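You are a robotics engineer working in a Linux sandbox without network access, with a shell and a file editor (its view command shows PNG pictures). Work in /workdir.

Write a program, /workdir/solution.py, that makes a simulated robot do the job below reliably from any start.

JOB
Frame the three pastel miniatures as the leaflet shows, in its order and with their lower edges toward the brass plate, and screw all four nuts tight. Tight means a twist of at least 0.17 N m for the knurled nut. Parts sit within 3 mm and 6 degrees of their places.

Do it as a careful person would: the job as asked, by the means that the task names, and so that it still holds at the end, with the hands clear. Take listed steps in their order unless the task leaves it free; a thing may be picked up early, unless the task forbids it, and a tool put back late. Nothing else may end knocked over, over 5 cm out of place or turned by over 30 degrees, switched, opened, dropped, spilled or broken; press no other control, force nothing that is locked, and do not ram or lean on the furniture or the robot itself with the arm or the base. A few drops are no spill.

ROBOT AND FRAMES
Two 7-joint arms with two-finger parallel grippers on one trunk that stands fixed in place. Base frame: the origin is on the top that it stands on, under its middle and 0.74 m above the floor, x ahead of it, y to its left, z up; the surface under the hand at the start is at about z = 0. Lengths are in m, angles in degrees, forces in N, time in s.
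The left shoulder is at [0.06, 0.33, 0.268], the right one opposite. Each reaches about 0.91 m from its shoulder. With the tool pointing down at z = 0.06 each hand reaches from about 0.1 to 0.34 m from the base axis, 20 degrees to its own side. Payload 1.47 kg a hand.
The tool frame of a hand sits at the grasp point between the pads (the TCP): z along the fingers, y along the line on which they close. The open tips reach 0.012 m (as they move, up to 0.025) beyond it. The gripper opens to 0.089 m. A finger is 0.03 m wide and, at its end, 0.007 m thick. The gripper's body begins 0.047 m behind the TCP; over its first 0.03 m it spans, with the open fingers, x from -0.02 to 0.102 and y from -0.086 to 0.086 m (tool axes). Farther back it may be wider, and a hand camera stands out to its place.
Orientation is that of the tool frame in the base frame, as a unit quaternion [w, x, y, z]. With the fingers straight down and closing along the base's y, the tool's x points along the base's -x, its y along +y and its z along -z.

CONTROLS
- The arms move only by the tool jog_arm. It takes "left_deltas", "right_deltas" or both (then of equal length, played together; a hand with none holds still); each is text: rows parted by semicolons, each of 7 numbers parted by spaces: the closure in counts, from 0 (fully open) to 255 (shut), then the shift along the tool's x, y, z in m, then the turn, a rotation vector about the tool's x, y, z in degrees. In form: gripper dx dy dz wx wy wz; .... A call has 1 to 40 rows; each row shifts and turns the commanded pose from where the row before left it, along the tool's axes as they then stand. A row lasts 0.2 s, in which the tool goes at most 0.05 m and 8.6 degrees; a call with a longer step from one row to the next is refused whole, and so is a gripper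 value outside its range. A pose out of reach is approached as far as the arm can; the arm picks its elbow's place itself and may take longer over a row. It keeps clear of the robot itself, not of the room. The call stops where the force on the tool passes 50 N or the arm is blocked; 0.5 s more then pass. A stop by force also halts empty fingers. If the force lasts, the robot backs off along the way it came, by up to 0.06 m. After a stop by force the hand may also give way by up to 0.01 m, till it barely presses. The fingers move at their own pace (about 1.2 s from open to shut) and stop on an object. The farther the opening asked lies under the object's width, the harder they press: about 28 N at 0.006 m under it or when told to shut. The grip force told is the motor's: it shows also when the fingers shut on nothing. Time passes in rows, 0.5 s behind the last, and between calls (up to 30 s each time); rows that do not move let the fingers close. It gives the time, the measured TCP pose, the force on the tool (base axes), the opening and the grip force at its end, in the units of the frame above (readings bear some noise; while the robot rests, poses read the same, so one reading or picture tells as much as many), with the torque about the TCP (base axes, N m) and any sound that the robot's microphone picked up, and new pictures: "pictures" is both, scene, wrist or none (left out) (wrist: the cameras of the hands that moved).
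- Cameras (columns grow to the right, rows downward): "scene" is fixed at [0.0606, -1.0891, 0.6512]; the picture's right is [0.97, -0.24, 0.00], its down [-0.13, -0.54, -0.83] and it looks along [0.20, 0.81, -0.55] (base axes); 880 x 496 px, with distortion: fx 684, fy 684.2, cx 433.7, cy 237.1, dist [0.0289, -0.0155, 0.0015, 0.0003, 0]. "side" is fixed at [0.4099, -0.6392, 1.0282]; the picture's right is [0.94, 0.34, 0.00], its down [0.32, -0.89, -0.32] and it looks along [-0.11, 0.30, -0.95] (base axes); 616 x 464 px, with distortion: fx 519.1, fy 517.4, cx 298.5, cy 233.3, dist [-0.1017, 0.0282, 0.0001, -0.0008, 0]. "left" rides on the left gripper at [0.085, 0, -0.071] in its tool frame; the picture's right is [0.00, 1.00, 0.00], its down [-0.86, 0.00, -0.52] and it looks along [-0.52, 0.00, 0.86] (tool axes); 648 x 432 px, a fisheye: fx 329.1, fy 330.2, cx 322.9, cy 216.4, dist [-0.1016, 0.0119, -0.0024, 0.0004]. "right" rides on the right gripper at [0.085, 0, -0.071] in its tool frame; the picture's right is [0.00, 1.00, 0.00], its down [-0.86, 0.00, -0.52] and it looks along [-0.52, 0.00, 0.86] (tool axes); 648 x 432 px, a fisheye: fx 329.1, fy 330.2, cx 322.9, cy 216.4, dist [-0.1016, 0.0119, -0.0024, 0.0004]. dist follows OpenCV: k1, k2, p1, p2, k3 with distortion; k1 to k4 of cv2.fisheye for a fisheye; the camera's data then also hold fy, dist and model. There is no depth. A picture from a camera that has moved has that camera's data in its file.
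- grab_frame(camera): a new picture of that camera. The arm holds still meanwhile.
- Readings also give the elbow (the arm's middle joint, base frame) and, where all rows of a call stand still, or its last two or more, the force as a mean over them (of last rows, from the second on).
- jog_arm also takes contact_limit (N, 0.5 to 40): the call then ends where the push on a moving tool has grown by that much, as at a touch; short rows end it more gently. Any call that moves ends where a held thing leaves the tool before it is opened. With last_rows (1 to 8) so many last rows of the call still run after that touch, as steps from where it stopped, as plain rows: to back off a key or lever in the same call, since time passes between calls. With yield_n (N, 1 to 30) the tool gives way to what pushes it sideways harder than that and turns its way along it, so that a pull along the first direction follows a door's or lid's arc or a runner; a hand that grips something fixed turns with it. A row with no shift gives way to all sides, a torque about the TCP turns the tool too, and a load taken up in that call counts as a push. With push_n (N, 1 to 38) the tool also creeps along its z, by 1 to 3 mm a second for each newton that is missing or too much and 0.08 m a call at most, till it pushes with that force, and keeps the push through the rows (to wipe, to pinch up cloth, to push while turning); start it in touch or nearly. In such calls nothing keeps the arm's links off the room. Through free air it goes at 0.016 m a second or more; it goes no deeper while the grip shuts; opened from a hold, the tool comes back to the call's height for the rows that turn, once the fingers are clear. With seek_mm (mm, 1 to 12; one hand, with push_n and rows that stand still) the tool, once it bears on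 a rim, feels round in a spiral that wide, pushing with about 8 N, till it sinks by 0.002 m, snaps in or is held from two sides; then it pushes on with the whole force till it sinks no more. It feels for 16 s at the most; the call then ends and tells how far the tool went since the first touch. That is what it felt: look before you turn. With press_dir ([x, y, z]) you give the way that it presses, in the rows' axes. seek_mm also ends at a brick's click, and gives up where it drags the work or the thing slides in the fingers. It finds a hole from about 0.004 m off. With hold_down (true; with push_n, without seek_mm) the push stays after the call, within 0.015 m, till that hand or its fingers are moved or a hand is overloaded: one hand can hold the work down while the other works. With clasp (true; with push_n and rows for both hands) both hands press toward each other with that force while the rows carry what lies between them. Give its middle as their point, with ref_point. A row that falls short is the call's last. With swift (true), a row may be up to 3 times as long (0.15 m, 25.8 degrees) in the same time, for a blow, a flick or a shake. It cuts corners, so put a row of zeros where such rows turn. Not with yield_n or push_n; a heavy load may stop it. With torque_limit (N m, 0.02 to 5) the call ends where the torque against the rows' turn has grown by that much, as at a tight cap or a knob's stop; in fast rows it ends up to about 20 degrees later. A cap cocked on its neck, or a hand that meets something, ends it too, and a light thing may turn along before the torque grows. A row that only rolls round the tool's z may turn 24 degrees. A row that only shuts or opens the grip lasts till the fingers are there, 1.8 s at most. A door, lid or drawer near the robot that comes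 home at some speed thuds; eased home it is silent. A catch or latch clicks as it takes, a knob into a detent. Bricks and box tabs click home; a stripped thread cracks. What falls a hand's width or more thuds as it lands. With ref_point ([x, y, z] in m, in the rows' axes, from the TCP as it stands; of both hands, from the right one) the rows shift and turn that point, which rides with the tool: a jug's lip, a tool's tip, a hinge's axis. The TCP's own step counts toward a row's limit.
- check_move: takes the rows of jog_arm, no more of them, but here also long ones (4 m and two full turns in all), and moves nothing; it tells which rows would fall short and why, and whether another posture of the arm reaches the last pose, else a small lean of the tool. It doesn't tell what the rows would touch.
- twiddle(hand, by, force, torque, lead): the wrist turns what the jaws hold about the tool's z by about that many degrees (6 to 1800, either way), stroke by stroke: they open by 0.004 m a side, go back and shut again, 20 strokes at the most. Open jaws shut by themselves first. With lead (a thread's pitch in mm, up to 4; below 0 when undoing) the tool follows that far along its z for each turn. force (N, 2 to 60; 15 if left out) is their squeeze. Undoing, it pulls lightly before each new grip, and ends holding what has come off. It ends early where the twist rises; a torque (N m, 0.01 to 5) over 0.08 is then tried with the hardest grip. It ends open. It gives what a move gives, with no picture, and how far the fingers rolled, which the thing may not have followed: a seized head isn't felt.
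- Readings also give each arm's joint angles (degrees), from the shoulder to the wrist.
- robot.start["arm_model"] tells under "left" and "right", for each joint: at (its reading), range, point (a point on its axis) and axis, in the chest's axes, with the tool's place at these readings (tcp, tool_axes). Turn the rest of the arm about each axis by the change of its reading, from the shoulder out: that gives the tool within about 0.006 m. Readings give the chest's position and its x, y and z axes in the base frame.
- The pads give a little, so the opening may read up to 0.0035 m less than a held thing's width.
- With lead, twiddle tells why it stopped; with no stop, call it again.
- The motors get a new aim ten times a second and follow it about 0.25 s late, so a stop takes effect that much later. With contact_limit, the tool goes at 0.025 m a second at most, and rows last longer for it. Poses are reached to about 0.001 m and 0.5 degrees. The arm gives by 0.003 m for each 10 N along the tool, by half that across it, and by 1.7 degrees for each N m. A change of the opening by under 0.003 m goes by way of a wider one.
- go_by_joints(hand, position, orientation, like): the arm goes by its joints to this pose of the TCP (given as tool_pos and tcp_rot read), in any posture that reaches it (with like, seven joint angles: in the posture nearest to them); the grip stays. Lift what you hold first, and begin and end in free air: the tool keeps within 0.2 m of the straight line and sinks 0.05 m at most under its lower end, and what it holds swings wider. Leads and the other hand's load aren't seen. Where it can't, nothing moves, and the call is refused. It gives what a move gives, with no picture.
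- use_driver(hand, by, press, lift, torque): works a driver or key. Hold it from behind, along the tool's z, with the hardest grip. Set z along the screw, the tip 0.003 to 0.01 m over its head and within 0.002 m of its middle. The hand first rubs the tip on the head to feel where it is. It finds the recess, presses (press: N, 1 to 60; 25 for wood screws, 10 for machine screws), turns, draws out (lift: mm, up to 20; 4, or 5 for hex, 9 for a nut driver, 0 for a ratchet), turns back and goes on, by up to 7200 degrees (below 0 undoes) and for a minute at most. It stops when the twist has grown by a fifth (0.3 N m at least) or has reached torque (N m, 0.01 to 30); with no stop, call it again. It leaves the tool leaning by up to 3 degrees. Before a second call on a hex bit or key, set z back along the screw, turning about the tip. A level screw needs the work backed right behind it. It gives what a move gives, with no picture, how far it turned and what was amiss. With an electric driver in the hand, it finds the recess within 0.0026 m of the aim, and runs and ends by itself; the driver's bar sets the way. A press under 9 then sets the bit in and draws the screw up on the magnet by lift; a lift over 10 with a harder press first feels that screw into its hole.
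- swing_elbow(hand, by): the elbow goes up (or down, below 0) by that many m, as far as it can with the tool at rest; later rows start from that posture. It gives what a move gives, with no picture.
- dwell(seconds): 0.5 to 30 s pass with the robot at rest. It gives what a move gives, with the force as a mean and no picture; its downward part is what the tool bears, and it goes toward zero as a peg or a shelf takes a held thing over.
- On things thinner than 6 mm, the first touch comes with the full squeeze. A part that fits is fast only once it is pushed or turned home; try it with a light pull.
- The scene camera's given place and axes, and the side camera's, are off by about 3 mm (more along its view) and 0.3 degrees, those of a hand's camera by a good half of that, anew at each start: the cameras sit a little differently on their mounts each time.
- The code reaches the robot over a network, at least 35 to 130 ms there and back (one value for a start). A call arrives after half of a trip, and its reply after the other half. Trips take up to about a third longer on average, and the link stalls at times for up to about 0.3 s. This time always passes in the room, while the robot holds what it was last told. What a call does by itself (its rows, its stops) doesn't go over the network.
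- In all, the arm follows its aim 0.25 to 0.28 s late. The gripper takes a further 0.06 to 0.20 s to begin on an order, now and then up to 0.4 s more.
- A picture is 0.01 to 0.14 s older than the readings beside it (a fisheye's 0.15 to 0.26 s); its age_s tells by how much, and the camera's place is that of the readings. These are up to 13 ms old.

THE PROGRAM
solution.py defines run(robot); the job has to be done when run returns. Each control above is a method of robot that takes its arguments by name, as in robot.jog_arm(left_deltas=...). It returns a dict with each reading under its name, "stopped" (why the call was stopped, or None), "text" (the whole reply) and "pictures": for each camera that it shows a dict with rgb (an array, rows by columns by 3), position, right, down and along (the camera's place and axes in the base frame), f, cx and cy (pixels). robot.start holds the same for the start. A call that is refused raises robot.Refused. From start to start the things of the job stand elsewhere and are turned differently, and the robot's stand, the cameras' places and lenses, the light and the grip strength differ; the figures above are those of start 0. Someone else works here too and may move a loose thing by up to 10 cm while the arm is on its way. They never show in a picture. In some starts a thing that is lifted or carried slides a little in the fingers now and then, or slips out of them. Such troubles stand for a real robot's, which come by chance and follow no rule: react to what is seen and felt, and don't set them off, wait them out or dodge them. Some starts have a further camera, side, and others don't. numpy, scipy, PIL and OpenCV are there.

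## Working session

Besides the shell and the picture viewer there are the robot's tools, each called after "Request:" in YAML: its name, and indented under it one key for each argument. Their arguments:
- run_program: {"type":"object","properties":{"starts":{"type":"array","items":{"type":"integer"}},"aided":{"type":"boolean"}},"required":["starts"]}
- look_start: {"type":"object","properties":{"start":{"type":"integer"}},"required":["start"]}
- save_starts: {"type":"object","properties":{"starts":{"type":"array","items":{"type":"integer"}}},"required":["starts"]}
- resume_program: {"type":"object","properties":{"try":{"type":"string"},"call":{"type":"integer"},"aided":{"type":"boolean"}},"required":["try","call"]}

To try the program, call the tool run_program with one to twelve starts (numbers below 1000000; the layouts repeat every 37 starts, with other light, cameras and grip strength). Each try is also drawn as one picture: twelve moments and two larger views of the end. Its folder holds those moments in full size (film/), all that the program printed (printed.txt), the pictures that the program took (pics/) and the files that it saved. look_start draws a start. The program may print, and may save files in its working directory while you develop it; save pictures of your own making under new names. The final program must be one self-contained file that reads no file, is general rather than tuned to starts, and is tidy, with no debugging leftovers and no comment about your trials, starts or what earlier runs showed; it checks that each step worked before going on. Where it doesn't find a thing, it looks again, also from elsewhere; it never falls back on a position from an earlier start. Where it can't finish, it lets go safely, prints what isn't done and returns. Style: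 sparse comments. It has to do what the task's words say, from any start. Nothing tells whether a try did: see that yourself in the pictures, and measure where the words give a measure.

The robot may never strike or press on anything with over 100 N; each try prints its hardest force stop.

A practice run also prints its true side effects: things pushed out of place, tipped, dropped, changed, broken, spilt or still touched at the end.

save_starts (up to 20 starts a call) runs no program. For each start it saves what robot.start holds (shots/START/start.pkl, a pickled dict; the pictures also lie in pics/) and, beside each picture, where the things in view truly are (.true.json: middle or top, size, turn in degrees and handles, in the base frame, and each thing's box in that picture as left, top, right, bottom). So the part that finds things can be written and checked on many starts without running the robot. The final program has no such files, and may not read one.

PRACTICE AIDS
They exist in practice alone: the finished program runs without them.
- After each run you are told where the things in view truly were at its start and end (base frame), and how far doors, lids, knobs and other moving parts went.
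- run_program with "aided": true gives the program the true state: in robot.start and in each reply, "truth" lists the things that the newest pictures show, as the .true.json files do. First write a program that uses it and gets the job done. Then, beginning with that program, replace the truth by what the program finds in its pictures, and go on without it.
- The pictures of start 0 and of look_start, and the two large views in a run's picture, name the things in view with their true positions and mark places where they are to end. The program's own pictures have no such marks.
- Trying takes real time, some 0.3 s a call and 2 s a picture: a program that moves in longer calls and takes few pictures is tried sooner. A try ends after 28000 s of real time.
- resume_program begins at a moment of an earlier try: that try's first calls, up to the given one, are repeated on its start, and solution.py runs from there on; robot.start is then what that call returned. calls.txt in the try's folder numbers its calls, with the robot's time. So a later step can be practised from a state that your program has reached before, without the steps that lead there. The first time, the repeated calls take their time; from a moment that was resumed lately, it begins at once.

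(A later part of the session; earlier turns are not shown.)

```bash
cd /workdir/dev; cat p7_bench.py p7_scout.py
```

```text
# ---------------------------------------------------------------- the bench: what is where

class Part:
    def __init__(self, kind, name, T=None, support=1.0):
        self.kind, self.name, self.T, self.support = kind, name, T, support
        self.seat, self.face, self.tight = None, None, False

    @property
    def middle(self):
        return middle_of(self.kind, self.T)

    @property
    def squared(self):
        """Its pose once the pads have closed on it: a bar rolls until its sides are upright."""
        roll = np.degrees(np.arctan2(self.T[2, 0], self.T[2, 2])) if self.name == "bar" else 0
        return self.T @ turned_about([0, 0, -SIZE[self.kind][2] / 2], Y, roll)

    def is_near(self, other, distance):
        return other.T is not None and np.linalg.norm((other.middle - self.middle)[:2]) < distance

    def lies_on(self, other):
        return (self.name != other.name and self.middle[2] > other.middle[2] + 0.003
                and room_to_boxes(self.balls(), [other.box()]) < 0.003)

    def balls(self):
        return placed(self.T, part_balls(self.kind))

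    def box(self, margin=0.0):
        return box(self.T, np.add(SIZE[self.kind], [2 * margin, 2 * margin, 0]))


class Bench:
    GAZE = unit([-0.26, 0, 0.966])

    def __init__(self, robot):
        self.robot = robot
        readings = dict(robot.start)
        self.left, self.right = self.hands = [Hand(robot, side, readings) for side in ("left", "right")]
        self.frame = self.board = self.leaflet = self.grey = None
        self.pane = Part("pane", "pane")
        self.parts, self.failed = [self.pane], []

    @property
    def main(self):
        return self.by_reach(self.frame[:3, 3])[0]

    @property
    def stand(self):
        """Where the pane lies while it is on its rests."""
        return self.board @ pose([*PANE_STAND, REST_TOP + SIZE["pane"][2]], rot(Z, -90))

    def seated(self):
        return [p for p in self.parts if p.seat is not None]

    def other(self, hand):
        return self.right if hand is self.left else self.left

    def fixtures(self):
        """The table and, once the board is known, what stands round it: rests, leaflet, wall, peg rail, shelf."""
        boxes = [block(np.eye(4), [-2, -2, -1], [2, 2, 0])]
        if self.board is not None:
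            B, (x, y) = self.board, PANE_STAND
            boxes += [block(B, [*BOARD_MIDDLE - BOARD_HALF, -0.1], [*BOARD_MIDDLE + BOARD_HALF, BOARD_TOP]),
                      *(box(B @ pose([x, y + side, REST_TOP]), (0.07, 0.01, 0.03)) for side in (-0.072, 0.072)),
                      self.leaflet_box(),
                      block(B, [-2, 0.32, 0], [2, 1, 2]), block(B, [-0.53, 0.23, 0.38], [0.13, 1, 0.52]),
                      block(B, [-2, 0.07, 0.7], [2, 1, 2])]
        return boxes

    def leaflet_box(self):
        if self.leaflet is None:
            return block(self.board @ pose([0, 0.105, 0.006], LEAFLET_SLOPE), [-0.285, -0.007, -0.3], [0.285, 0.31, 0])
        return block(self.leaflet @ pose(R=LEAFLET_SLOPE), [-0.213, -0.007, -0.3], [0.213, 0.3, 0.003])

    def frame_boxes(self):
        if self.frame is None:
            return []
        return [box(self.frame, SIZE["frame"])] + [
            box(self.frame @ pose([*stud, STUD_TOP - MAT_TOP]), (0.006, 0.006, STUD_TOP - MAT_TOP)) for stud in STUDS]

    def part_boxes(self, but=None):
        return [p.box(0 if p.seat is not None else 0.002) for p in self.parts if p.T is not None and p is not but]

    def off_board(self, points):
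        """How far each point lies outside the board's two pairs of edges."""
        return np.abs(apply(inv(self.board), points)[..., :2] - BOARD_MIDDLE) - BOARD_HALF

    def resting(self, kind, middle, yaw, on_side=False):
        """The poses a part can lie in with its middle over this point: flat, propped up, or on top of things."""
        (w, l, t), R = SIZE[kind], rot(Z, yaw)
        span = (t, 0.004 if kind == "nut" else l) if on_side else (w, l)
        foot = sheet(pose(R=R), *np.array(span) / 2, min(span) / 12).reshape(-1, 3)
        foot = foot[np.linalg.norm(foot, axis=1) < (0.0115 if kind == "nut" else l)]
        others = [p.box() for p in self.parts if p.T is not None and (p.kind != "pane" or middle[2] > 0.024)
                  and (not kind.endswith(kind_of(p.name)) or np.linalg.norm((p.middle - middle)[:2]) > 0.015)]
        bare, poses = self.fixtures()[:2], []
        near = [b for b in self.fixtures()[2:4] + self.frame_boxes() + others
                if room_to_boxes(np.array([[*middle, l / 2 + w / 4]]), [b]) < 0.02]
        for boxes in [bare, bare + near][:1 + bool(near)]:
            for aside in 0.004 * np.vstack([0 * Z, self.board[:3, :2].T, -self.board[:3, :2].T]):
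                T = shifted(settled(foot, middle + aside, (w if on_side else t) / 2, boxes), -aside)
                T = T @ pose(R=R @ rot(Y, 90 * on_side)) @ pose([0, 0, t / 2])
                if all(distance > 0.003 or angle > 0.3 / l for distance, angle in (gap(T, P) for P in poses)):
                    poses.append(T)
        return poses

    def space(self, hand, but=None, alone=False):
        """What the hand must avoid; alone supposes the other arm has been parked."""
        other = self.other(hand)
        balls = other.balls()
        if alone and not other.parked:
            T, q = self.parking(other)[0]
            balls = np.vstack([other.chain.balls(q)[1], placed(T, other.shape())])
        return Space(hand, balls, self.fixtures() + self.frame_boxes() + self.part_boxes(but))

    def go(self, hand, *poses):
        """Takes the empty hand to the first pose, in a posture that also serves the others; tells if it got there."""
        space, shape = self.space(hand), hand.shape()
        for q in itertools.islice(space.postures(poses, shape), 4):
            route = space.route(hand.joints, q, shape)
            try:
                if route is not None:
                    for stop in route[:-1]:
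                        hand.swing(stop, hand.chain.forward(stop)[0])
                    hand.swing(q, poses[0])
                    return True
            except Trouble:
                continue
        return False

    def carry(self, hand, *poses):
        found = self.space(hand).carry(hand.joints, hand.aim, poses, hand.shape())
        if found is None:
            raise Trouble(f"there is no way to carry the {hand.load.name}")
        hand.move(*found[0], step=0.025)

    def parking(self, hand):
        """Tool poses and joint angles at which the hand can wait, those most out of the other arm's way first."""
        if hand.waits is None:
            space, shape = Space(hand, MAST, self.fixtures()), hand_balls(OPEN)
            busy = np.linspace(self.other(hand).chain.shoulder, apply(self.board, [0.05, -0.1, 0]), 6)
            spots = [pose(hand.chain.shoulder * [1, 1, 0] + rot(Z, a) @ [span, 0, 0.26], downward(a + turn))
                     for a in range(-120, 121, 10) for span, turn in ((0.42, 0), (0.3, 0), (0.3, 90), (0.3, -90))]
            spots = [T for T in spots
                     if abs(apply(inv(self.board), T[:3, 3])[0]) < 0.85 and space.tool_room(T, shape) > 0.06]
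            spots.sort(key=lambda T: -room_to_balls(placed(T, shape), np.c_[busy, np.zeros(6)]))
            found = ((T, q) for T in spots for q in itertools.islice(space.postures([T], shape, 0.06), 1))
            hand.waits = list(itertools.islice(found, 8))
        return hand.waits

    def park(self, hand):
        if not hand.parked:
            if not any(self.go(hand, T) for T, _ in self.parking(hand)):
                raise Trouble(f"the {hand.side} hand has no place to wait")
            hand.parked = True

    def try_park(self, hand):
        with contextlib.suppress(Trouble):
            self.park(hand)

    def look(self, hand):
        view = hand.look()
        view.blank(np.vstack([MAST, self.other(hand).balls(opaque=True), hand.balls()[:26]]))
        return view

    def gazes(self, hand, target, distance, yaws, leans=(0, 12, -12, 25, -25)):
        """Tool poses from which the camera has the target in the free half of its picture."""
        outward = (target - hand.chain.shoulder) * [1, 1, 0]
        for lean, yaw in itertools.product(leans, yaws):
            R = rot(np.cross(outward, Z), lean) @ downward(yaw)
            yield pose(target - R @ (hand.mount[:3, 3] + distance * self.GAZE), R)

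    def look_at(self, hand, target, distance, yaws=None):
        if yaws is None:
            now, outward = heading(hand.aim[:3, 0]), heading(target - hand.chain.shoulder)
            yaws = sorted(outward + np.arange(-135, 136, 45), key=lambda yaw: abs(wrapped(yaw - now)))
        for T in self.gazes(hand, target, distance, yaws):
            if self.space(hand).tool_room(T, hand.shape()) > 0.025 and self.go(hand, T):
                return self.look(hand)
        return None

    def look_from(self, hand, eye, points):
        """A picture from this very place, with the points clear of the fingers."""
        across, now = np.cross(eye - hand.chain.shoulder, Z), heading(hand.aim[:3, 0])
        for lean, turn in itertools.product((0, 15, -15, 30), sorted(range(-180, 180, 30), key=abs)):
            R = rot(across, lean) @ downward(now + turn)
            T = pose(eye - R @ hand.mount[:3, 3], R)
            x, y, z = apply(inv(T @ hand.mount), points).T
            if ((np.abs(x) < z) & (y > -0.62 * z) & (y < 0.16 * z)).all():
                if self.space(hand).tool_room(T, hand.shape()) > 0.02 and self.go(hand, T):
                    return self.look(hand)
        return None

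    def by_reach(self, point):
        return sorted(self.hands, key=lambda hand: abs(np.linalg.norm((point - hand.chain.shoulder)[:2]) - 0.42))

    def glances(self):
        """The pictures of the start, then new ones from higher up and turned aside."""
        start = self.robot.start["pictures"]
        for name in sorted(start, key=lambda name: name not in ("left", "right")):
            view = View(start[name])
            view.blank(np.vstack([hand.balls() for hand in self.hands]))
            yield view
        for hand in self.hands:
            place, yaw = hand.aim[:3, 3] + 0.07 * Z, heading(hand.aim[:3, 0])
            for turn in (0, 60, 120, -60, -120):
                if self.go(hand, pose(place, downward(yaw + turn))):
                    yield self.look(hand)

    def find_frame(self):
        for view in self.glances():
            likeness, T = spot_frame(view)
            if likeness > 0.6:
                T, support = fit_frame([view], T, radii=(6, 3))
                if support > 0.8:
                    self.frame, self.board = T, level(T, 0)
                    return
        raise Trouble("the frame is not in sight")

    def check_frame(self, views):
        hiders = [p.box(0.001) for p in self.parts if p.T is not None and p.kind != "pane"] + self.frame_boxes()[1:]
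        hiders += [box(raised(h.pose @ h.hold, 0.001), np.add(SIZE[h.load.kind], 0.002)) for h in self.hands
                   if h.load and h.load.kind != "pane"]
        T, support = fit_frame(views, self.frame, hiders, (6, 3, 3))
        if support < 0.6:
            T, support = fit_frame(views, T, hiders, (20, 12, 6, 3))
        if support < 0.6:
            likeness, T = spot_frame(views[0])
            T, support = fit_frame(views, T, hiders) if likeness > 0.4 else (T, 0)
            if support < 0.6 or gap(T, self.frame)[1] > 90:
                raise Trouble("the frame cannot be made out")
        distance, angle = gap(T, self.frame)
        self.frame = T
        for part in self.seated():
            part.T = T @ part.seat
        if distance > 0.012 or angle > 6:
            raise Trouble("the frame has moved")

    def calibrate(self, hand):
        """Measures the frame from all round it, and with it the place of this hand's camera."""
        self.park(self.other(hand))
        outward, views = heading(self.frame[:3, 3] - hand.chain.shoulder), []
        for farther in (0, 0.05):
            for turn, x, distance in ((-140, 0.05, 0.19), (-70, -0.05, 0.24), (0, 0, 0.17), (70, 0.05, 0.24),
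                                      (140, -0.05, 0.19)):
                yaws = outward + turn * np.array([1, 0.8, 0.6])
                views += filter(None, [self.look_at(hand, apply(self.frame, [x, 0, 0]), distance + farther, yaws)])
            frame, mount, support = fit_mount(views, self.frame, hand.mount)
            if len(views) >= 3 and support > 0.75:
                self.frame, hand.mount = frame, mount
                return views
            with contextlib.suppress(Trouble):
                self.check_frame(views[-1:])
            views = []
        raise Trouble("the frame could not be measured")

    def measure_fixtures(self, views):
        board, support = fit(views, level(self.frame, 0), board_outline, other_colour, [0.01, 0.01, 0, 0, 0, 3])
        if support > 0.55:
            self.board = board
        tries = [fit(views, self.board @ pose([x, 0.12, 0.006]), leaflet_outline, whiter_inside,
                     [0.01, 0.01, 0, 0, 0, 2], (16, 8, 4), faint=0.06) for x in np.linspace(-0.06, 0.06, 7)]
        leaflet, support = max(tries, key=lambda found: found[1])
        if support > 0.75:
            self.leaflet = leaflet


class Scout(Bench):
    """Keeps the list of loose parts in step with the pictures."""
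    SEARCHED = (-0.54, -0.44), (0.54, 0.15)
    OVERVIEW = (-0.33, -0.04), (-0.25, -0.26), (0, -0.2), (0.28, -0.26), (0.3, -0.01)

    def loose(self, name=None):
        return [p for p in self.parts if p.seat is None and p.T is not None and p.kind != "pane"
                and name in (None, p.name)]

    def ground(self, point, radius):
        """A grid at the height of the parts' tops: round a point, or over the whole bench."""
        low, high = np.array(self.SEARCHED)
        if point is not None:
            middle = apply(inv(self.board), point)[:2]
            low, high = middle - radius, np.minimum([1, high[1]], middle + radius)
        points = sheet(self.board @ pose([*(low + high) / 2, 0.012]), *np.maximum(high - low, 0.1) / 2, CELL)
        points[..., 2] += np.interp(self.off_board(points).max(-1), [-0.02, 0.03], [BOARD_TOP, 0])
        return points

    @staticmethod
    def covers(kind, T, points, margin):
        local = apply(inv(level(T, 0)), points - (middle_of(kind, T) - T[:3, 3]))
        if kind == "nut":
            return np.hypot(local[..., 0], local[..., 1]) < SIZE[kind][0] / 2 + margin
        return (np.abs(local[..., :2]) < np.array(SIZE[kind][:2]) / 2 + margin).all(-1)

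    def fit_part(self, kind, guesses, views, radii=(6, 3, 3)):
        """The best fit from these guesses, the likeliest also tried a little aside; a flat part stays flat."""
        def tried(T, radii=radii):
            doubt = [0.004, 0.004, 0, 0, 0, 4]
            if tilt_of(T) > 1 or T[2, 3] > BOARD_TOP + SIZE[kind][2] + 0.002:
                doubt = [0.002, 0.002, 0.002, 5, 5, 0] if kind == "nut" else [0.004, 0.004, 0.0015, 3, 4, 4]
            hiders = [p.box(-0.001) for p in self.seated() if p.kind == "miniature"] if kind != "miniature" else ()
            return *fit(views, T, OUTLINES[kind], other_colour, doubt, radii, hiders), T

        if len(guesses) > 3:
            guesses = sorted(guesses, key=lambda T: -tried(T, radii[:1])[1])[:3]
        fits = sorted(map(tried, guesses), key=lambda found: -found[1])[:2]
        asides = {"miniature": [0.004 * X, 0.004 * Y], "nut": []}.get(kind, [0.006 * Y, 0.003 * X])
        for aside, sign, (_, support, T) in itertools.product(asides, (1, -1), list(fits)):
            if support > 0.3 and max(found[1] for found in fits) <= 0.85:
                fits.append(tried(T @ pose(sign * aside)))
        return max(fits, key=lambda found: found[1])[:2]

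    def recognise(self, kind, T, views):
        """The name of the part whose outline lies at T, and T with that part's sides the right way round."""
        if kind == "miniature":
            return name_picture(views, T, self.grey, self.pane.box())
        if kind == "edgewise bar":
            return ("bar", T) if is_brown(views, T, self.grey) else None
        if kind == "bar":
            holes = [hollowness(views, T @ pose([0, y, 0])) for y in STUDS[:2, 1]]
            holes = [abs(hole) for hole in holes if hole is not None] or [0]
            return (kind, T) if min(holes) > 0.12 or (max(holes) > 0.3 and is_brown(views, T, self.grey)) else None
        top, bottom = (hollowness(views, end) for end in (T, flipped(kind, T)))
        if (top or 0) > max(0.27, bottom or 0) or (top is None and bottom is not None and bottom < 0.12):
            T = flipped(kind, T)
        return (kind, T) if is_golden(views, T, self.grey) else None

    def examine(self, kind, point, yaw, views, last=(), propped=False):
        """The part of this kind that lies at the point, if any: as things rest there, as last seen, or propped up."""
        def measured(kind, guesses):
            T, support = self.fit_part(kind, self.resting(kind, point, yaw) + list(guesses), views)
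            if propped and 0.15 < support < 0.85:
                slopes = {"miniature": (14, 16), "nut": (30, 30)}.get(kind, (10, 28))
                loose = self.fit_part(kind, [flat @ pose(R=rot(X, a * slopes[0]) @ rot(Y, b * slopes[1]))
                                             for a in (0, 1, -1) for b in (0, 1, -1)], views, (10, 6, 3, 3))
                return loose if loose[1] > support + 0.05 else (T, support)
            return T, support

        flat = pose(point, rot(Z, yaw))
        if propped and not {"bar": is_brown, "nut": is_golden}.get(kind, lambda *_: True)(views, flat, self.grey):
            return None
        T, support = measured(kind, last)
        if kind == "nut" and 0.3 < support < 0.75:
            lying = [T for turn in range(0, 180, 15) for T in self.resting(kind, point, turn, on_side=True)
                     if abs(tilt_of(T) - 90) < 1]
            other = self.fit_part(kind, lying or [T], views)
            if other[1] > support + 0.08:
                T, support = other
        if kind == "bar" and 0.2 < support < 0.8:
            other = measured("edgewise bar", ())
            if other[1] > max(support + 0.05, 0.65) and tilt_of(other[0]) < 30:
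                kind, (T, support) = "edgewise bar", other
        named = support > 0.55 and self.recognise(kind, T, views)
        return Part(kind, *named, support) if named else None

    def sightings(self, views, ground, kinds, shown, propped=False):
        image, clear = chart(views, ground)
        shown = shown & (clear > 1)
        if self.grey is None:
            self.grey = np.median(image[shown & (self.off_board(ground).max(-1) < 0)], 0)
        image -= self.grey
        edges = edges_by_heading(image, shown)
        for kind in kinds:
            spots = spot_nuts(edges, image, shown) if kind == "nut" else spot_boxes(kind, edges, image)
            for cell, yaw in spots + (spot_boxes("edgewise bar", edges, image) if propped and kind == "bar" else []):
                part = shown[cell] and self.examine(kind, ground[cell], yaw + heading(self.board[:3, 0]),
                                                    best_views(views, ground[cell]), propped=propped)
                if part and not any(p.name == part.name and part.is_near(p, 0.004) for p in self.seated()):
                    shown &= ~self.covers(part.kind, part.T, ground, 0.007)
                    yield part

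    def revisit(self, part, views):
        """The part as the views show it in its known place, in a list that is empty if they don't."""
        seen = self.examine(part.kind, part.middle, heading(part.T[:3, 0]), best_views(views, part.middle), [part.T])
        return [seen] if seen and seen.name == part.name else []

    def is_gone(self, part, views, others):
        """Whether the part's place is in plain view, with nothing lying on it, and empty."""
        corners = apply(part.T, rectangle(0, 0, *np.array(SIZE[part.kind][:2]) / 2 + 0.004)[:, 0])
        return (max(clarity(view, corners).min() for view in views) > 4
                and not any(p.lies_on(part) for p in others) and not self.revisit(part, views))

    def notice(self, views, point=None, radius=0.15, but=None):
        """Brings the list up to date from new pictures: everywhere, or round a point."""
        if not views:
            return
        ground = self.ground(point, radius)
        seen = list(self.sightings(views, ground, ("miniature", "nut", "bar"),
                                   ~self.covers("frame", self.frame, ground, 0.003)))
        for part in self.loose():
            same = [p for p in seen if p.name == part.name and (part.is_near(p, 0.015) or part.kind == "miniature")]
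            seen = [p for p in seen if p not in same]
            if part is but:
                continue
            if same:
                best = max(same + self.revisit(part, views), key=lambda p: p.support)
                part.kind, part.T = best.kind, best.T
            elif self.is_gone(part, views, self.loose() + seen):
                self.parts.remove(part)
        known = self.fixtures()[2:3] + self.part_boxes()
        self.parts += [p for p in seen if p.kind != "nut" or room_to_boxes(p.balls(), known) > -0.005]

    def missing(self):
        return [name for name, count in NEEDED.items() if sum(p.name == name for p in self.parts) < count]

    def notice_perched(self, views, point=None):
        """Looks for the missing parts on top of the frame, the pane and the other parts, or propped against them."""
        ground, boxes = self.ground(point, 0.15), self.fixtures() + self.frame_boxes()[:1] + self.part_boxes()
        for name in self.missing() if views else ():
            known, best = [p for p in self.parts if p.name == name], None
            free = np.all([np.linalg.norm((ground - p.middle)[..., :2], axis=-1) > 0.006
                           for p in self.parts if p.T is not None and kind_of(p.name) in (kind_of(name), "pane")], 0)
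            for z in (0.028, 0.036, 0.044, 0.02, 0.052, 0.06):
                for part in self.sightings(views, ground * [1, 1, 0] + z * Z, [kind_of(name)], free, propped=True):
                    if (part.name == name and part.support > (best.support if best else 0.65)
                            and not any(part.is_near(p, 0.012) for p in known)
                            and room_to_boxes(part.balls(), boxes) > -0.0045):
                        best = part
                if best and best.support > 0.82:
                    break
            self.parts += [best] if best else []

    def locate(self, part, fresh, earlier=()):
        """Measures a part anew; the fresh pictures must show it by themselves, in case it has just been moved."""
        kind, before = part.kind, part.T
        T, support = self.fit_part(kind, [before], fresh, (10, 5, 3))
        first = Part(kind, part.name, T)
        for views in (fresh + list(earlier), fresh) if support > 0.55 else ():
            seen = self.examine(kind, first.middle, heading(T[:3, 0]), best_views(views, first.middle, 6), [T])
            if seen and (seen.kind, seen.name) == (kind, part.name) and seen.is_near(first, 0.003):
                part.T = seen.T @ pose(R=rot(Z, heading(seen.T[:3, :3].T @ before[:3, 0]) * (kind == "nut")))
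                return
        raise Trouble(f"the {part.name} is not where it was seen")

    def look_round(self, point):
        """Pictures of a place from three sides."""
        point, views = np.r_[point[:2], 0.02], []
        for hand in self.by_reach(point):
            self.park(self.other(hand))
            outward = heading(point - hand.chain.shoulder)
            for side in (60, 180, -60):
                eyes = (point + rot(Z, outward + side + turn) @ [out, 0, up]
                        for out, up in ((0.085, 0.19), (0.06, 0.26)) for turn in (0, 30, -30))
                views += itertools.islice(filter(None, (self.look_from(hand, eye, point[None]) for eye in eyes)), 1)
            if len(views) > 1:
                break
        self.notice(views, point, 0.2)
        self.notice_perched(views, point)
        return views

    def tour(self, hand, places, distance):
        places = [place for place in apply(self.board, [[x, y, 0] for x, y in places]) if self.by_reach(place)[0] is hand]
        if places:
            self.park(self.other(hand))
        return list(filter(None, (self.look_at(hand, place, distance) for place in places)))

    def search(self, closely):
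        places = itertools.product((-0.36, -0.18, 0, 0.18, 0.36), (-0.32, -0.16, 0.02)) if closely else self.OVERVIEW
        places, distance = list(places), 0.2 if closely else 0.3
        views = [view for hand in self.hands for view in self.tour(hand, places, distance)]
        self.notice(views)
        if closely:
            self.notice_perched(views)

    def find(self, name):
        """The loose part of this name that lies nearest the frame; one that has gone missing is searched for first."""
        for search in (lambda: self.look_round(apply(self.frame, 0.07 * X)),
                       lambda: self.look_round(apply(self.frame, -0.07 * X)), lambda: self.search(closely=False),
                       lambda: self.search(closely=True), lambda: self.look_round(self.stand[:3, 3])):
            if name in self.missing():
                search()
        if not self.loose(name):
            raise Trouble(f"no loose {name} is to be seen")
        return min(self.loose(name), key=lambda part: room_to_boxes(part.balls(), self.frame_boxes()))

    def find_pane(self, views):
        """Measures the pane where it was last known; failing that, wherever its faint outline shows."""
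        def measured(T):
            return fit(best_views(views, T[:3, 3], 4), T, pane_outline, other_colour, [0.01, 0.01, 0, 0, 0, 4], faint=0.04)

        T, support = measured(self.pane.T)
        if support < 0.45:
            ground = sheet(level(self.pane.T, self.stand[2, 3]), 0.28, 0.28, CELL)
            image, clear = chart(views, ground)
            spots = spot_boxes("pane", edges_by_heading(image * np.float32([4, 2, 2]), clear > 1), image)
            T, support = max((measured(pose(ground[cell], rot(Z, yaw + heading(self.pane.T[:3, 0]))))
                              for cell, yaw in spots), key=lambda found: found[1], default=(T, 0))
        if support >= 0.45:
            self.pane.T = T
        return support >= 0.45

    def survey(self):
        self.find_frame()
        self.pane.T, views = self.stand, []
        for hand in self.other(self.main), self.main:
            views += self.calibrate(hand)
            self.measure_fixtures(views)
            self.pane.T = self.stand
            views += self.tour(hand, self.OVERVIEW, 0.28)
        self.notice(views)
        self.find_pane(views)
        if self.missing():
            self.search(closely=True)
```

```bash
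cd /workdir/dev; cat p8_handle.py
```

```text
# ---------------------------------------------------------------- picking up and putting down

class Grip:
    """A way to hold a part: the tool's pose in the part's frame and the width between the pads.

    A part that lies the wrong way up is let go with a lean, from which it settles by itself."""

    def __init__(self, kind, yaw, pitch, slide, height, corner, endwise=False):
        w, l, t = SIZE[kind]
        lengthwise = kind == "miniature" and yaw % 180 == 0
        self.width, self.pitch = l if lengthwise else w, pitch
        R = downward(yaw) @ rot(Y, pitch)
        tips = rot(Z, yaw) @ X * slide * (w if lengthwise else l) + (height - t) * Z
        tips += corner * np.sign(R[2, 0]) * R[:, 0] + (0.005 if 60 < abs(pitch) <= 90 else 0) * R[:, 2]
        self.width = t if endwise else self.width
        self.T = pose(tips - reach(self.width) * R[:, 2], R @ rot(Z, 90 * endwise))
        self.cost = abs(pitch) / 15 + 6 * abs(slide) + 120 * height + 20 * corner + 0.8 * lengthwise + 5 * endwise
        if kind == "edgewise bar":
            self.lean = turned_about([w / 2, 0, -t], Y, 48)
        elif abs(pitch) > 90 or endwise:
            self.lean = raised(turned_about(-t / 2 * Z, R[:, 1], -np.sign(pitch) * 90), (w - t) / 2)
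        else:
            self.lean = turned_about(-t / 2 * Z, R[:, 1], -np.sign(pitch) * np.clip(abs(pitch) - 45, 0, 35))


def all_grips(kind):
    yaws = {"miniature": (90, 270, 0, 180), "nut": range(0, 360, 15)}.get(kind, (90, 270))
    slides = (0,) if kind == "nut" else (0, 0.15, -0.15, 0.3, -0.3)
    ways = [way for way in itertools.product(yaws, range(-45, 46, 15), slides, (0.004, 0.0065), (0, 0.01))
            if way[1] or not way[4]]
    if kind != "nut":
        ways += itertools.product(yaws, (0,), (0.43, -0.43, 0.52, -0.52), (0.004,), (0,))
    else:
        ways += itertools.product(yaws, (60, -60, 75, -75, 90, -90), slides, (0.007, 0.011), (0,))
        ways += itertools.product(yaws, (135, -135), slides, (0.0105, 0.0085), (-0.01,))
        ways += itertools.product(yaws, (90, -90), slides, (0.008,), (0,), (True,))
    if kind == "edgewise bar":
        ways = itertools.product(yaws, (0, 15, -15), slides, (0.0115,), (0,))
    return sorted((Grip(kind, *way) for way in ways), key=lambda grip: grip.cost)


GRIPS = {kind: all_grips(kind) for kind in OUTLINES}


def backed(T, distance):
    return T @ pose([0, 0, -distance])


def loaded_shape(kind, width, hold):
    return np.vstack([hand_balls(width), placed(hold, part_balls(kind))])


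class Pick:
    """A hand's way in to a grasp and out again, with its joint angles at the end."""

    def __init__(self, hand, grip, opening, hover, grasp, exits, last):
        self.hand, self.grip, self.opening, self.last = hand, grip, opening, last
        self.hover, self.grasp, self.exits = hover, grasp, exits


class Handler(Scout):
    CARRY, DROP, ROOMY, TIGHT = 0.08, 0.011, 0.003, 0.0012

    def way_out(self, part, grasp, width, space, margin):
        """Sideways shifts after which the gripped part can be lifted, the shortest first."""
        overhangs, shut = self.fixtures() + self.part_boxes(part), hand_balls(width)
        asides = [sign * far * self.board[:3, 0] for far in (0.012, 0.022, 0.035, 0.05, 0.07) for sign in (1, -1)]
        for aside in [0 * X, *asides, grasp[:3, 2] * [-0.07, -0.07, 0]]:
            steps = [(share, 0.005) for share in (0.35, 0.7) if np.linalg.norm(aside) > 0.03]
            steps += [(1, up) for up in (0.009, 0.017, 0.025, 0.035, 0.05)]
            if all(min(space.tool_room(move @ grasp, shut), room_to_boxes(placed(move, part.balls()), overhangs))
                   > margin for move in (pose(share * aside + up * Z) for share, up in steps)):
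                yield aside

    def approach(self, part, hand, grip, space, margin):
        """How the hand can come in for this grip and get the part out again, if there is room."""
        def room(opening):
            shape = hand_balls(opening)
            return min(self.ROOMY, *(space.tool_room(backed(grasp, back), shape) for back in (0, 0.012, 0.025, 0.05)))

        grasp = part.squared @ grip.T
        if space.tool_room(grasp, hand_balls(grip.width)) < margin:
            return None
        if any(distance < 0.006 and angle < 20 for distance, angle in (gap(grasp, T) for T in self.failed)):
            return None
        opening = max(np.minimum(grip.width + np.array([0.022, 0.013, 0.008]), OPEN), key=room)
        if room(opening) < margin:
            return None
        for aside in self.way_out(part, grasp, grip.width, space, min(margin, self.TIGHT)):
            out, hover = shifted(grasp, aside + 0.005 * Z), shifted(backed(grasp, 0.05), aside + 0.03 * Z)
            top = raised(out, self.CARRY + SIZE[part.kind][2] - part.T[2, 3])
            q = space.posture([hover, grasp, top], hand_balls(opening))
            if q is not None:
                exits = [raised(grasp, 0.005), out, top] if aside.any() else [top]
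                return Pick(hand, grip, opening, hover, grasp, exits, space.follow(q, [grasp, top])[-1])
            if space.tool_room(hover, hand_balls(opening)) > 0.012:
                break
        return None

    def delivery(self, part, hold, width, goals, space, q, drop=0.0):
        """The first goal, raised by drop at most, at which a hand that holds the part so has room to let go."""
        laden = loaded_shape(part.kind, width, hold)
        shape = loaded_shape(part.kind, width + 0.005, hold) if drop else hand_balls(width + 0.005)
        for goal in goals:
            for height in np.arange(0, drop + 1e-4, 0.0015):
                T = raised(goal, height) @ inv(hold)
                if space.tool_room(T, shape) > 0.0005:
                    if space.carry(q, space.chain.forward(q)[0], [self.above(part, goal) @ inv(hold), T], laden):
                        return raised(goal, height)
                    break
        return None

    def above(self, part, goal):
        return raised(goal, self.CARRY + SIZE[part.kind][2] - goal[2, 3])

    def free_spots(self, part, hand):
        """Flat, open places within easy reach of this hand and of the one that works at the frame."""
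        w, l, t = SIZE[part.kind]
        radius = np.hypot(w, l) / 2
        boxes = self.fixtures()[2:] + self.frame_boxes() + self.part_boxes(part)
        points = sheet(self.board @ pose([0.1, -0.16, 0]), 0.42, 0.22, 0.02).reshape(-1, 3)
        off = self.off_board(points).max(1)
        points[:, 2] = np.where(off < 0, BOARD_TOP, 0) + t
        spans = [np.linalg.norm((points - h.chain.shoulder)[:, :2], axis=1) for h in (self.main, hand)]
        good = (np.abs(off) > radius + 0.006) & (spans[0] > 0.27) & (spans[0] < 0.66) & (spans[1] > 0.25)
        spots = []
        for point, span in zip(points[good], np.abs(np.array(spans) - 0.44).max(0)[good]):
            ball = np.array([[*point, radius]])
            room = min(room_to_boxes(ball, boxes), room_to_balls(ball, MAST) - 0.06)
            if room > 0.008:
                spots.append((span - 4 * min(room, 0.035), point))
        return [pose(point, rot(Z, yaw)) for _, point in sorted(spots, key=lambda s: s[0])[:40:4]
                for yaw in range(0, 360, 45)]

    def picks(self, part):
        """Ways to pick the part up, with whether it can go straight to a seat or must be laid down first."""
        main, spaces = self.main, {hand: self.space(hand, part, alone=True) for hand in self.hands}
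        if part.kind in ("miniature", "bar") or (part.kind == "nut" and tilt_of(part.T) < 5):
            seats = self.seats(part)
            for margin, grip in itertools.product((self.ROOMY, self.TIGHT), GRIPS[part.kind]):
                if grip.cost > 3 or (part.kind == "nut" and grip.pitch):
                    continue
                pick = self.approach(part, main, grip, spaces[main], margin)
                if pick and self.delivery(part, inv(grip.T), grip.width, seats, spaces[main], pick.last) is not None:
                    yield pick, True
        spots = {hand: self.free_spots(part, hand) for hand in self.hands}
        for margin, grip, hand in itertools.product((self.ROOMY, self.TIGHT), GRIPS[part.kind],
                                                    self.by_reach(part.T[:3, 3])):
            pick = self.approach(part, hand, grip, spaces[hand], margin)
            if pick and self.delivery(part, inv(grip.T), grip.width, [T @ grip.lean for T in spots[hand]],
                                      spaces[hand], pick.last, self.DROP) is not None:
                yield pick, False

    def seats(self, part):
        """Where the part may go, as the frame now lies; turned copies where its symmetry allows."""
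        t = SIZE[part.kind][2]
        if part.kind == "miniature":
            places = [pose([WINDOW_X[ORDER.index(part.name)], WINDOW_Y, t - WINDOW_DEPTH])]
        elif part.kind == "bar":
            places = [pose([x, 0, t], rot(Z, yaw)) for x in (STUDS[0, 0], STUDS[1, 0]) for yaw in (0, 180)]
        else:
            places = [pose([*stud, t + STUD_TOP - MAT_TOP], rot(Z, yaw)) for stud in STUDS for yaw in range(0, 360, 45)]
        taken = [p.seat[:2, 3] for p in self.seated() if p.kind == part.kind]
        return [self.frame @ T for T in places if all(np.linalg.norm(T[:2, 3] - at) > 0.02 for at in taken)]

    def reach_for(self, part):
        """Brings a hand over the part; tells how it will take it, and whether it can then go straight to a seat."""
        for _ in range(2):
            for pick, direct in itertools.islice(self.picks(part), 12):
                self.park(self.other(pick.hand))
                pick.hand.open(pick.opening)
                if self.go(pick.hand, pick.hover, pick.grasp, pick.exits[-1]):
                    return pick, direct
            self.look_again(part)
        raise Trouble(f"no hand could get at the {part.name}")

    def look_again(self, part):
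        views = self.look_round(part.middle)
        if part not in self.parts:
            raise Trouble(f"the {part.name} is not where it was seen")
        return views

    def sidestep(self, hand):
        space, shape = self.space(hand), hand.shape()
        for side in (0.05, -0.05, 0.025, -0.025):
            T = raised(hand.aim @ pose([0, side, 0]), 0.01)
            q = hand.chain.solve(T, hand.joints)
            if q is not None and space.arm_room(q, shape, 0.012) > 0:
                return hand.move(T, step=0.04)

    def take(self, part):
        """Picks the part up; gives the hand, and whether it can go straight to a seat."""
        earlier = self.look_again(part) if part.kind == "nut" and tilt_of(part.T) > 5 else []
        pick, direct = self.reach_for(part)
        hand, grip, planned = pick.hand, pick.grip, part.T
        views = [self.look(hand)]
        self.sidestep(hand)
        views.append(self.look(hand))
        self.locate(part, views, earlier)
        self.notice(views, part.middle, 0.13, but=part)
        pick, expected = self.approach(part, hand, grip, self.space(hand, part), 0.0), part.T
        if not pick or gap(planned, expected)[1] > 25:
            self.failed.append(part.squared @ grip.T)
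            raise Trouble(f"the {part.name} needs another grip")
        hand.open(pick.opening)
        hand.move(pick.hover, backed(pick.grasp, 0.05), backed(pick.grasp, 0.028), step=0.03)
        views.append(self.look(hand))
        self.locate(part, views[-1:], views[:-1] + earlier)
        if np.linalg.norm(part.middle - middle_of(part.kind, expected)) > 0.003 or gap(expected, part.T)[1] > 10:
            raise Trouble(f"the {part.name} is not where it was seen")
        if part.kind == "miniature":
            part.face = max((grain(view, part.T) for view in views), key=lambda face: np.abs(face).sum())
        grasp = part.squared @ grip.T
        self.failed.append(grasp)
        hand.move(backed(grasp, 0.026))
        if hand.feel(grasp, 4) > 0.002:
            raise Trouble(f"the fingers met something on their way to the {part.name}")
        hand.open(grip.width - 0.01, rows=3)
        as_planned = abs(hand.read("opening") - grip.width + 0.001) < 0.003
        rolled_over = part.name == "bar" and tilt_of(part.T) > 15 and 0.011 < hand.read("opening") < 0.021
        if not (hand.holds and (as_planned or rolled_over)):
            raise Trouble(f"the fingers did not close on the {part.name}")
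        self.failed.pop()
        hand.load, hand.hold, hand.grip, part.T = part, inv(hand.aim) @ part.squared, grip, None
        hand.move(raised(hand.aim, 0.004), *pick.exits, step=0.012)
        return hand, direct and as_planned

    @staticmethod
    def gauge(hand, view):
        """Measures how the part lies between the pads, where it may have slid and turned."""
        part, hold = hand.load, hand.hold
        if part.kind == "miniature":
            motions = np.array([[0, 0, 0.004, 0, 0, 0], [0, 0, 0, *0.1 * hold[1, :3]]])
            T, support = match_face(view, view.tool @ hold, part.face, motions)
        else:
            pivot = pose(middle_of(part.kind, hold))
            outline, start = outline_at(inv(pivot) @ hold, OUTLINES[part.kind]), view.tool @ pivot
            doubt = [0.004, 0.0005, 0.002, 0.5, 5, 0.5]
            T, support = fit([view], start, outline, other_colour, doubt, (4, 3))
            slides = itertools.product((0, 0.006, -0.006, 0.012, -0.012), (0, 0.005), (0, 0.2, -0.2))
            for x, z, pitch in sorted(slides, key=lambda slide: np.abs(slide) @ [1, 1, 0.03]):
                if support < 0.8:
                    slid = fit([view], start @ twist([x, 0, z, 0, pitch, 0]), outline, other_colour, doubt, (12, 6, 3))
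                    T, support = slid if slid[1] > support + 0.04 else (T, support)
            T = T @ inv(pivot) @ hold
        if support < 0.6:
            raise Trouble(f"the {part.name} cannot be made out in the fingers")
        hand.hold = inv(view.tool) @ T

    @staticmethod
    def let_go(hand, by):
        hand.open(hand.read("opening") + by, rows=2)
        hand.move(backed(hand.aim, 0.02), raised(backed(hand.aim, 0.03), 0.055), step=0.02)

    def lay_down(self, hand):
        part, grip = hand.load, hand.grip
        spots = [T @ grip.lean for T in self.free_spots(part, hand)]
        goal = self.delivery(part, hand.hold, grip.width, spots, self.space(hand), hand.joints, self.DROP)
        if goal is None:
            raise Trouble(f"there is no place to lay the {part.name} down")
        self.carry(hand, self.above(part, goal) @ inv(hand.hold), goal @ inv(hand.hold))
        view = self.look(hand)
        with contextlib.suppress(Trouble):
            self.gauge(hand, view)
        T = goal @ inv(hand.hold)
        hand.move(raised(T, 0.012), step=0.025)
        hand.feel(raised(T, -0.002), 3)
        self.let_go(hand, 0.006 if part.kind == "edgewise bar" else 0.012)

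    def line_up(self, hand, entry):
        """Brings the held part to just above where it enters its seat; gives the seat in the frame's axes."""
        part = hand.load
        goal = self.delivery(part, hand.hold, hand.grip.width, self.seats(part), self.space(hand), hand.joints)
        if goal is None:
            raise Trouble(f"the {part.name} cannot reach its seat")
        seat = inv(self.frame) @ goal
        self.carry(hand, self.above(part, goal) @ inv(hand.hold), goal @ inv(hand.hold))
        for height in (0.012, 0.004):
            view = self.look(hand)
            self.gauge(hand, view)
            self.check_frame([view])
            hand.move(raised(self.frame @ seat, entry + height) @ inv(hand.hold), step=0.015)
        return seat

    def insert(self, hand):
        part = hand.load
        entry = WINDOW_DEPTH if part.kind == "miniature" else STUD_TOP - MAT_TOP
        for _ in range(3):
            seat = self.line_up(hand, entry)
            goal = self.frame @ seat @ inv(hand.hold)
            hand.feel(raised(goal, -0.003), 6)
            hand.press(6, 18 if hand.pose[2, 3] - goal[2, 3] > 0.006 else 6)
            if hand.pose[2, 3] - goal[2, 3] < 0.0018:
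                break
            hand.move(self.above(part, self.frame @ seat) @ inv(hand.hold), step=0.01)
        else:
            raise Trouble(f"the {part.name} does not go into its seat")
        hand.move(raised(hand.aim, 0.0005))
        self.let_go(hand, 0.007 if part.kind == "miniature" else 0.005)
        part.seat, part.T = seat, self.frame @ seat
        self.check_seats(hand)

    def sits(self, part, view):
        if part.kind == "miniature":
            T, support = match_face(view, part.T, part.face, np.array([[0, 0, 0, 0, 0, 0.05]]))
        else:
            hiders = self.part_boxes(part) + self.frame_boxes()
            T, support = fit([view], part.T, OUTLINES["bar"], other_colour, [0.002, 0.002, 0, 0, 0, 2], (5, 3), hiders)
        rim = rectangle(0, 0, *np.array(SIZE[part.kind][:2]) / 2)[:, 0]
        return support > 0.6 and np.abs(apply(inv(part.T) @ T, rim) - rim).max() < 0.0025

    def check_seats(self, hand):
        """Looks the frame over; a part that shows in its seat in none of the pictures counts as loose again."""
        doubted = self.seated()
        for distance in (0.2, 0.17, 0.19, 0.15):
            target = np.mean([p.middle for p in doubted], 0) if distance == 0.2 else doubted[0].middle
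            view = self.look_at(hand, target, distance)
            if view:
                self.check_frame([view])
                doubted = [part for part in doubted if not self.sits(part, view)]
                if not doubted:
                    return
        for part in doubted:
            part.seat = None
        raise Trouble(f"the {doubted[0].name} does not lie in its seat")

    def screw_on(self, hand):
        nut = hand.load
        for _ in range(3):
            seat = self.line_up(hand, 0)
            goal, free = self.frame @ seat @ inv(hand.hold), hand.strain()
            hand.feel(raised(goal, -0.006), 5)
            hand.press(5, 6)
            if hand.pose[2, 3] < goal[2, 3] - 0.001:
                break
            # A nut that the thread has caught holds the hand back.
            hand.move(raised(hand.aim, 0.004))
            if hand.strain()[2] < free[2] - 0.9:
                hand.move(raised(hand.aim, -0.004))
                break
            hand.move(self.above(nut, self.frame @ seat) @ inv(hand.hold), step=0.01)
        else:
            raise Trouble("the nut does not go onto its stud")
        middle = middle_of("nut", hand.pose @ hand.hold)
        hand.open(SIZE["nut"][0] + 0.009, rows=3)
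        hand.rest()
        self.start_nut(nut, seat)
        top = nut.T[2, 3] + THREAD_TURNS * THREAD_PITCH
        hand.move(self.over_nut(middle, top, heading(hand.aim[:3, 0])), step=0.003)
        self.tighten(hand, nut, THREAD_TURNS)

    def start_nut(self, nut, stud):
        nut.seat = pose([*stud[:2, 3], SIZE["bar"][2] + SIZE["pane"][2] + SIZE["nut"][2]])
        nut.T = self.frame @ nut.seat

    @staticmethod
    def over_nut(middle, top, yaw):
        return pose([*middle[:2], top - SIZE["nut"][2] + 0.004 + reach(SIZE["nut"][0])], downward(yaw))

    def tighten(self, hand, nut, turns):
        """Turns the nut under the hand till the twist rises, then feels whether it is down on the pane."""
        rolled, stopped = 0, ""
        while not stopped and rolled < 360 * (turns + 2):
            reply = hand.call("twiddle", hand=hand.side, by=float(np.clip(360 * turns - rolled + 120, 240, 900)),
                              force=15, torque=TWIST, lead=1000 * THREAD_PITCH)
            rolled, stopped = rolled + max(reply["fingers rolled"], 30), reply["stopped"] or ""
            hand.aim, hand.asked = hand.pose, hand.read("opening")
        hand.move(raised(hand.aim, 0.04), step=0.015)
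        height = self.touch(hand, nut.seat[:3, 3], 3)
        nut.tight = "rose to the torque" in stopped and abs(height) < 0.002
        if not nut.tight:
            raise Trouble(f"the nut is {1000 * height:.0f} mm high after {rolled / 360:.1f} turns ({stopped})")

    def retighten(self, nut):
        """Goes on with a nut that was started on its stud, if it is still there."""
        hand = self.main
        self.park(self.other(hand))
        self.check_frame(list(filter(None, [self.look_at(hand, self.frame[:3, 3], 0.2)])))
        height = self.touch(hand, nut.seat[:3, 3], 3)
        if height < -0.003:
            self.parts.remove(nut)
            raise Trouble("the nut is not on its stud")
        hand.open(SIZE["nut"][0] + 0.012)
        for turn in (0, 90, -90, 180):
            T = self.over_nut(nut.middle, nut.T[2, 3] + height, heading(hand.aim[:3, 0]) + turn)
            if self.go(hand, raised(T, 0.04), T):
                hand.move(raised(T, 0.018))
                if not hand.feel(T, 4):
                    return self.tighten(hand, nut, height / THREAD_PITCH)
                break
        raise Trouble("the fingers do not get round the nut")

    def touch(self, hand, point, force):
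        """How far above this point on the frame the shut fingers first meet something."""
        point = apply(self.frame, point)
        hand.open(0.002)
        for turn in (0, 90, -90, 180):
            T = pose(point + reach(0.002) * Z, downward(heading(hand.aim[:3, 0]) + turn))
            if self.go(hand, raised(T, 0.04), T):
                hand.move(raised(T, 0.018))
                hand.feel(raised(T, -0.004), force)
                height = hand.pose[2, 3] - T[2, 3]
                hand.move(raised(T, 0.05), step=0.015)
                return height
        raise Trouble("the hand cannot get over the frame")
```

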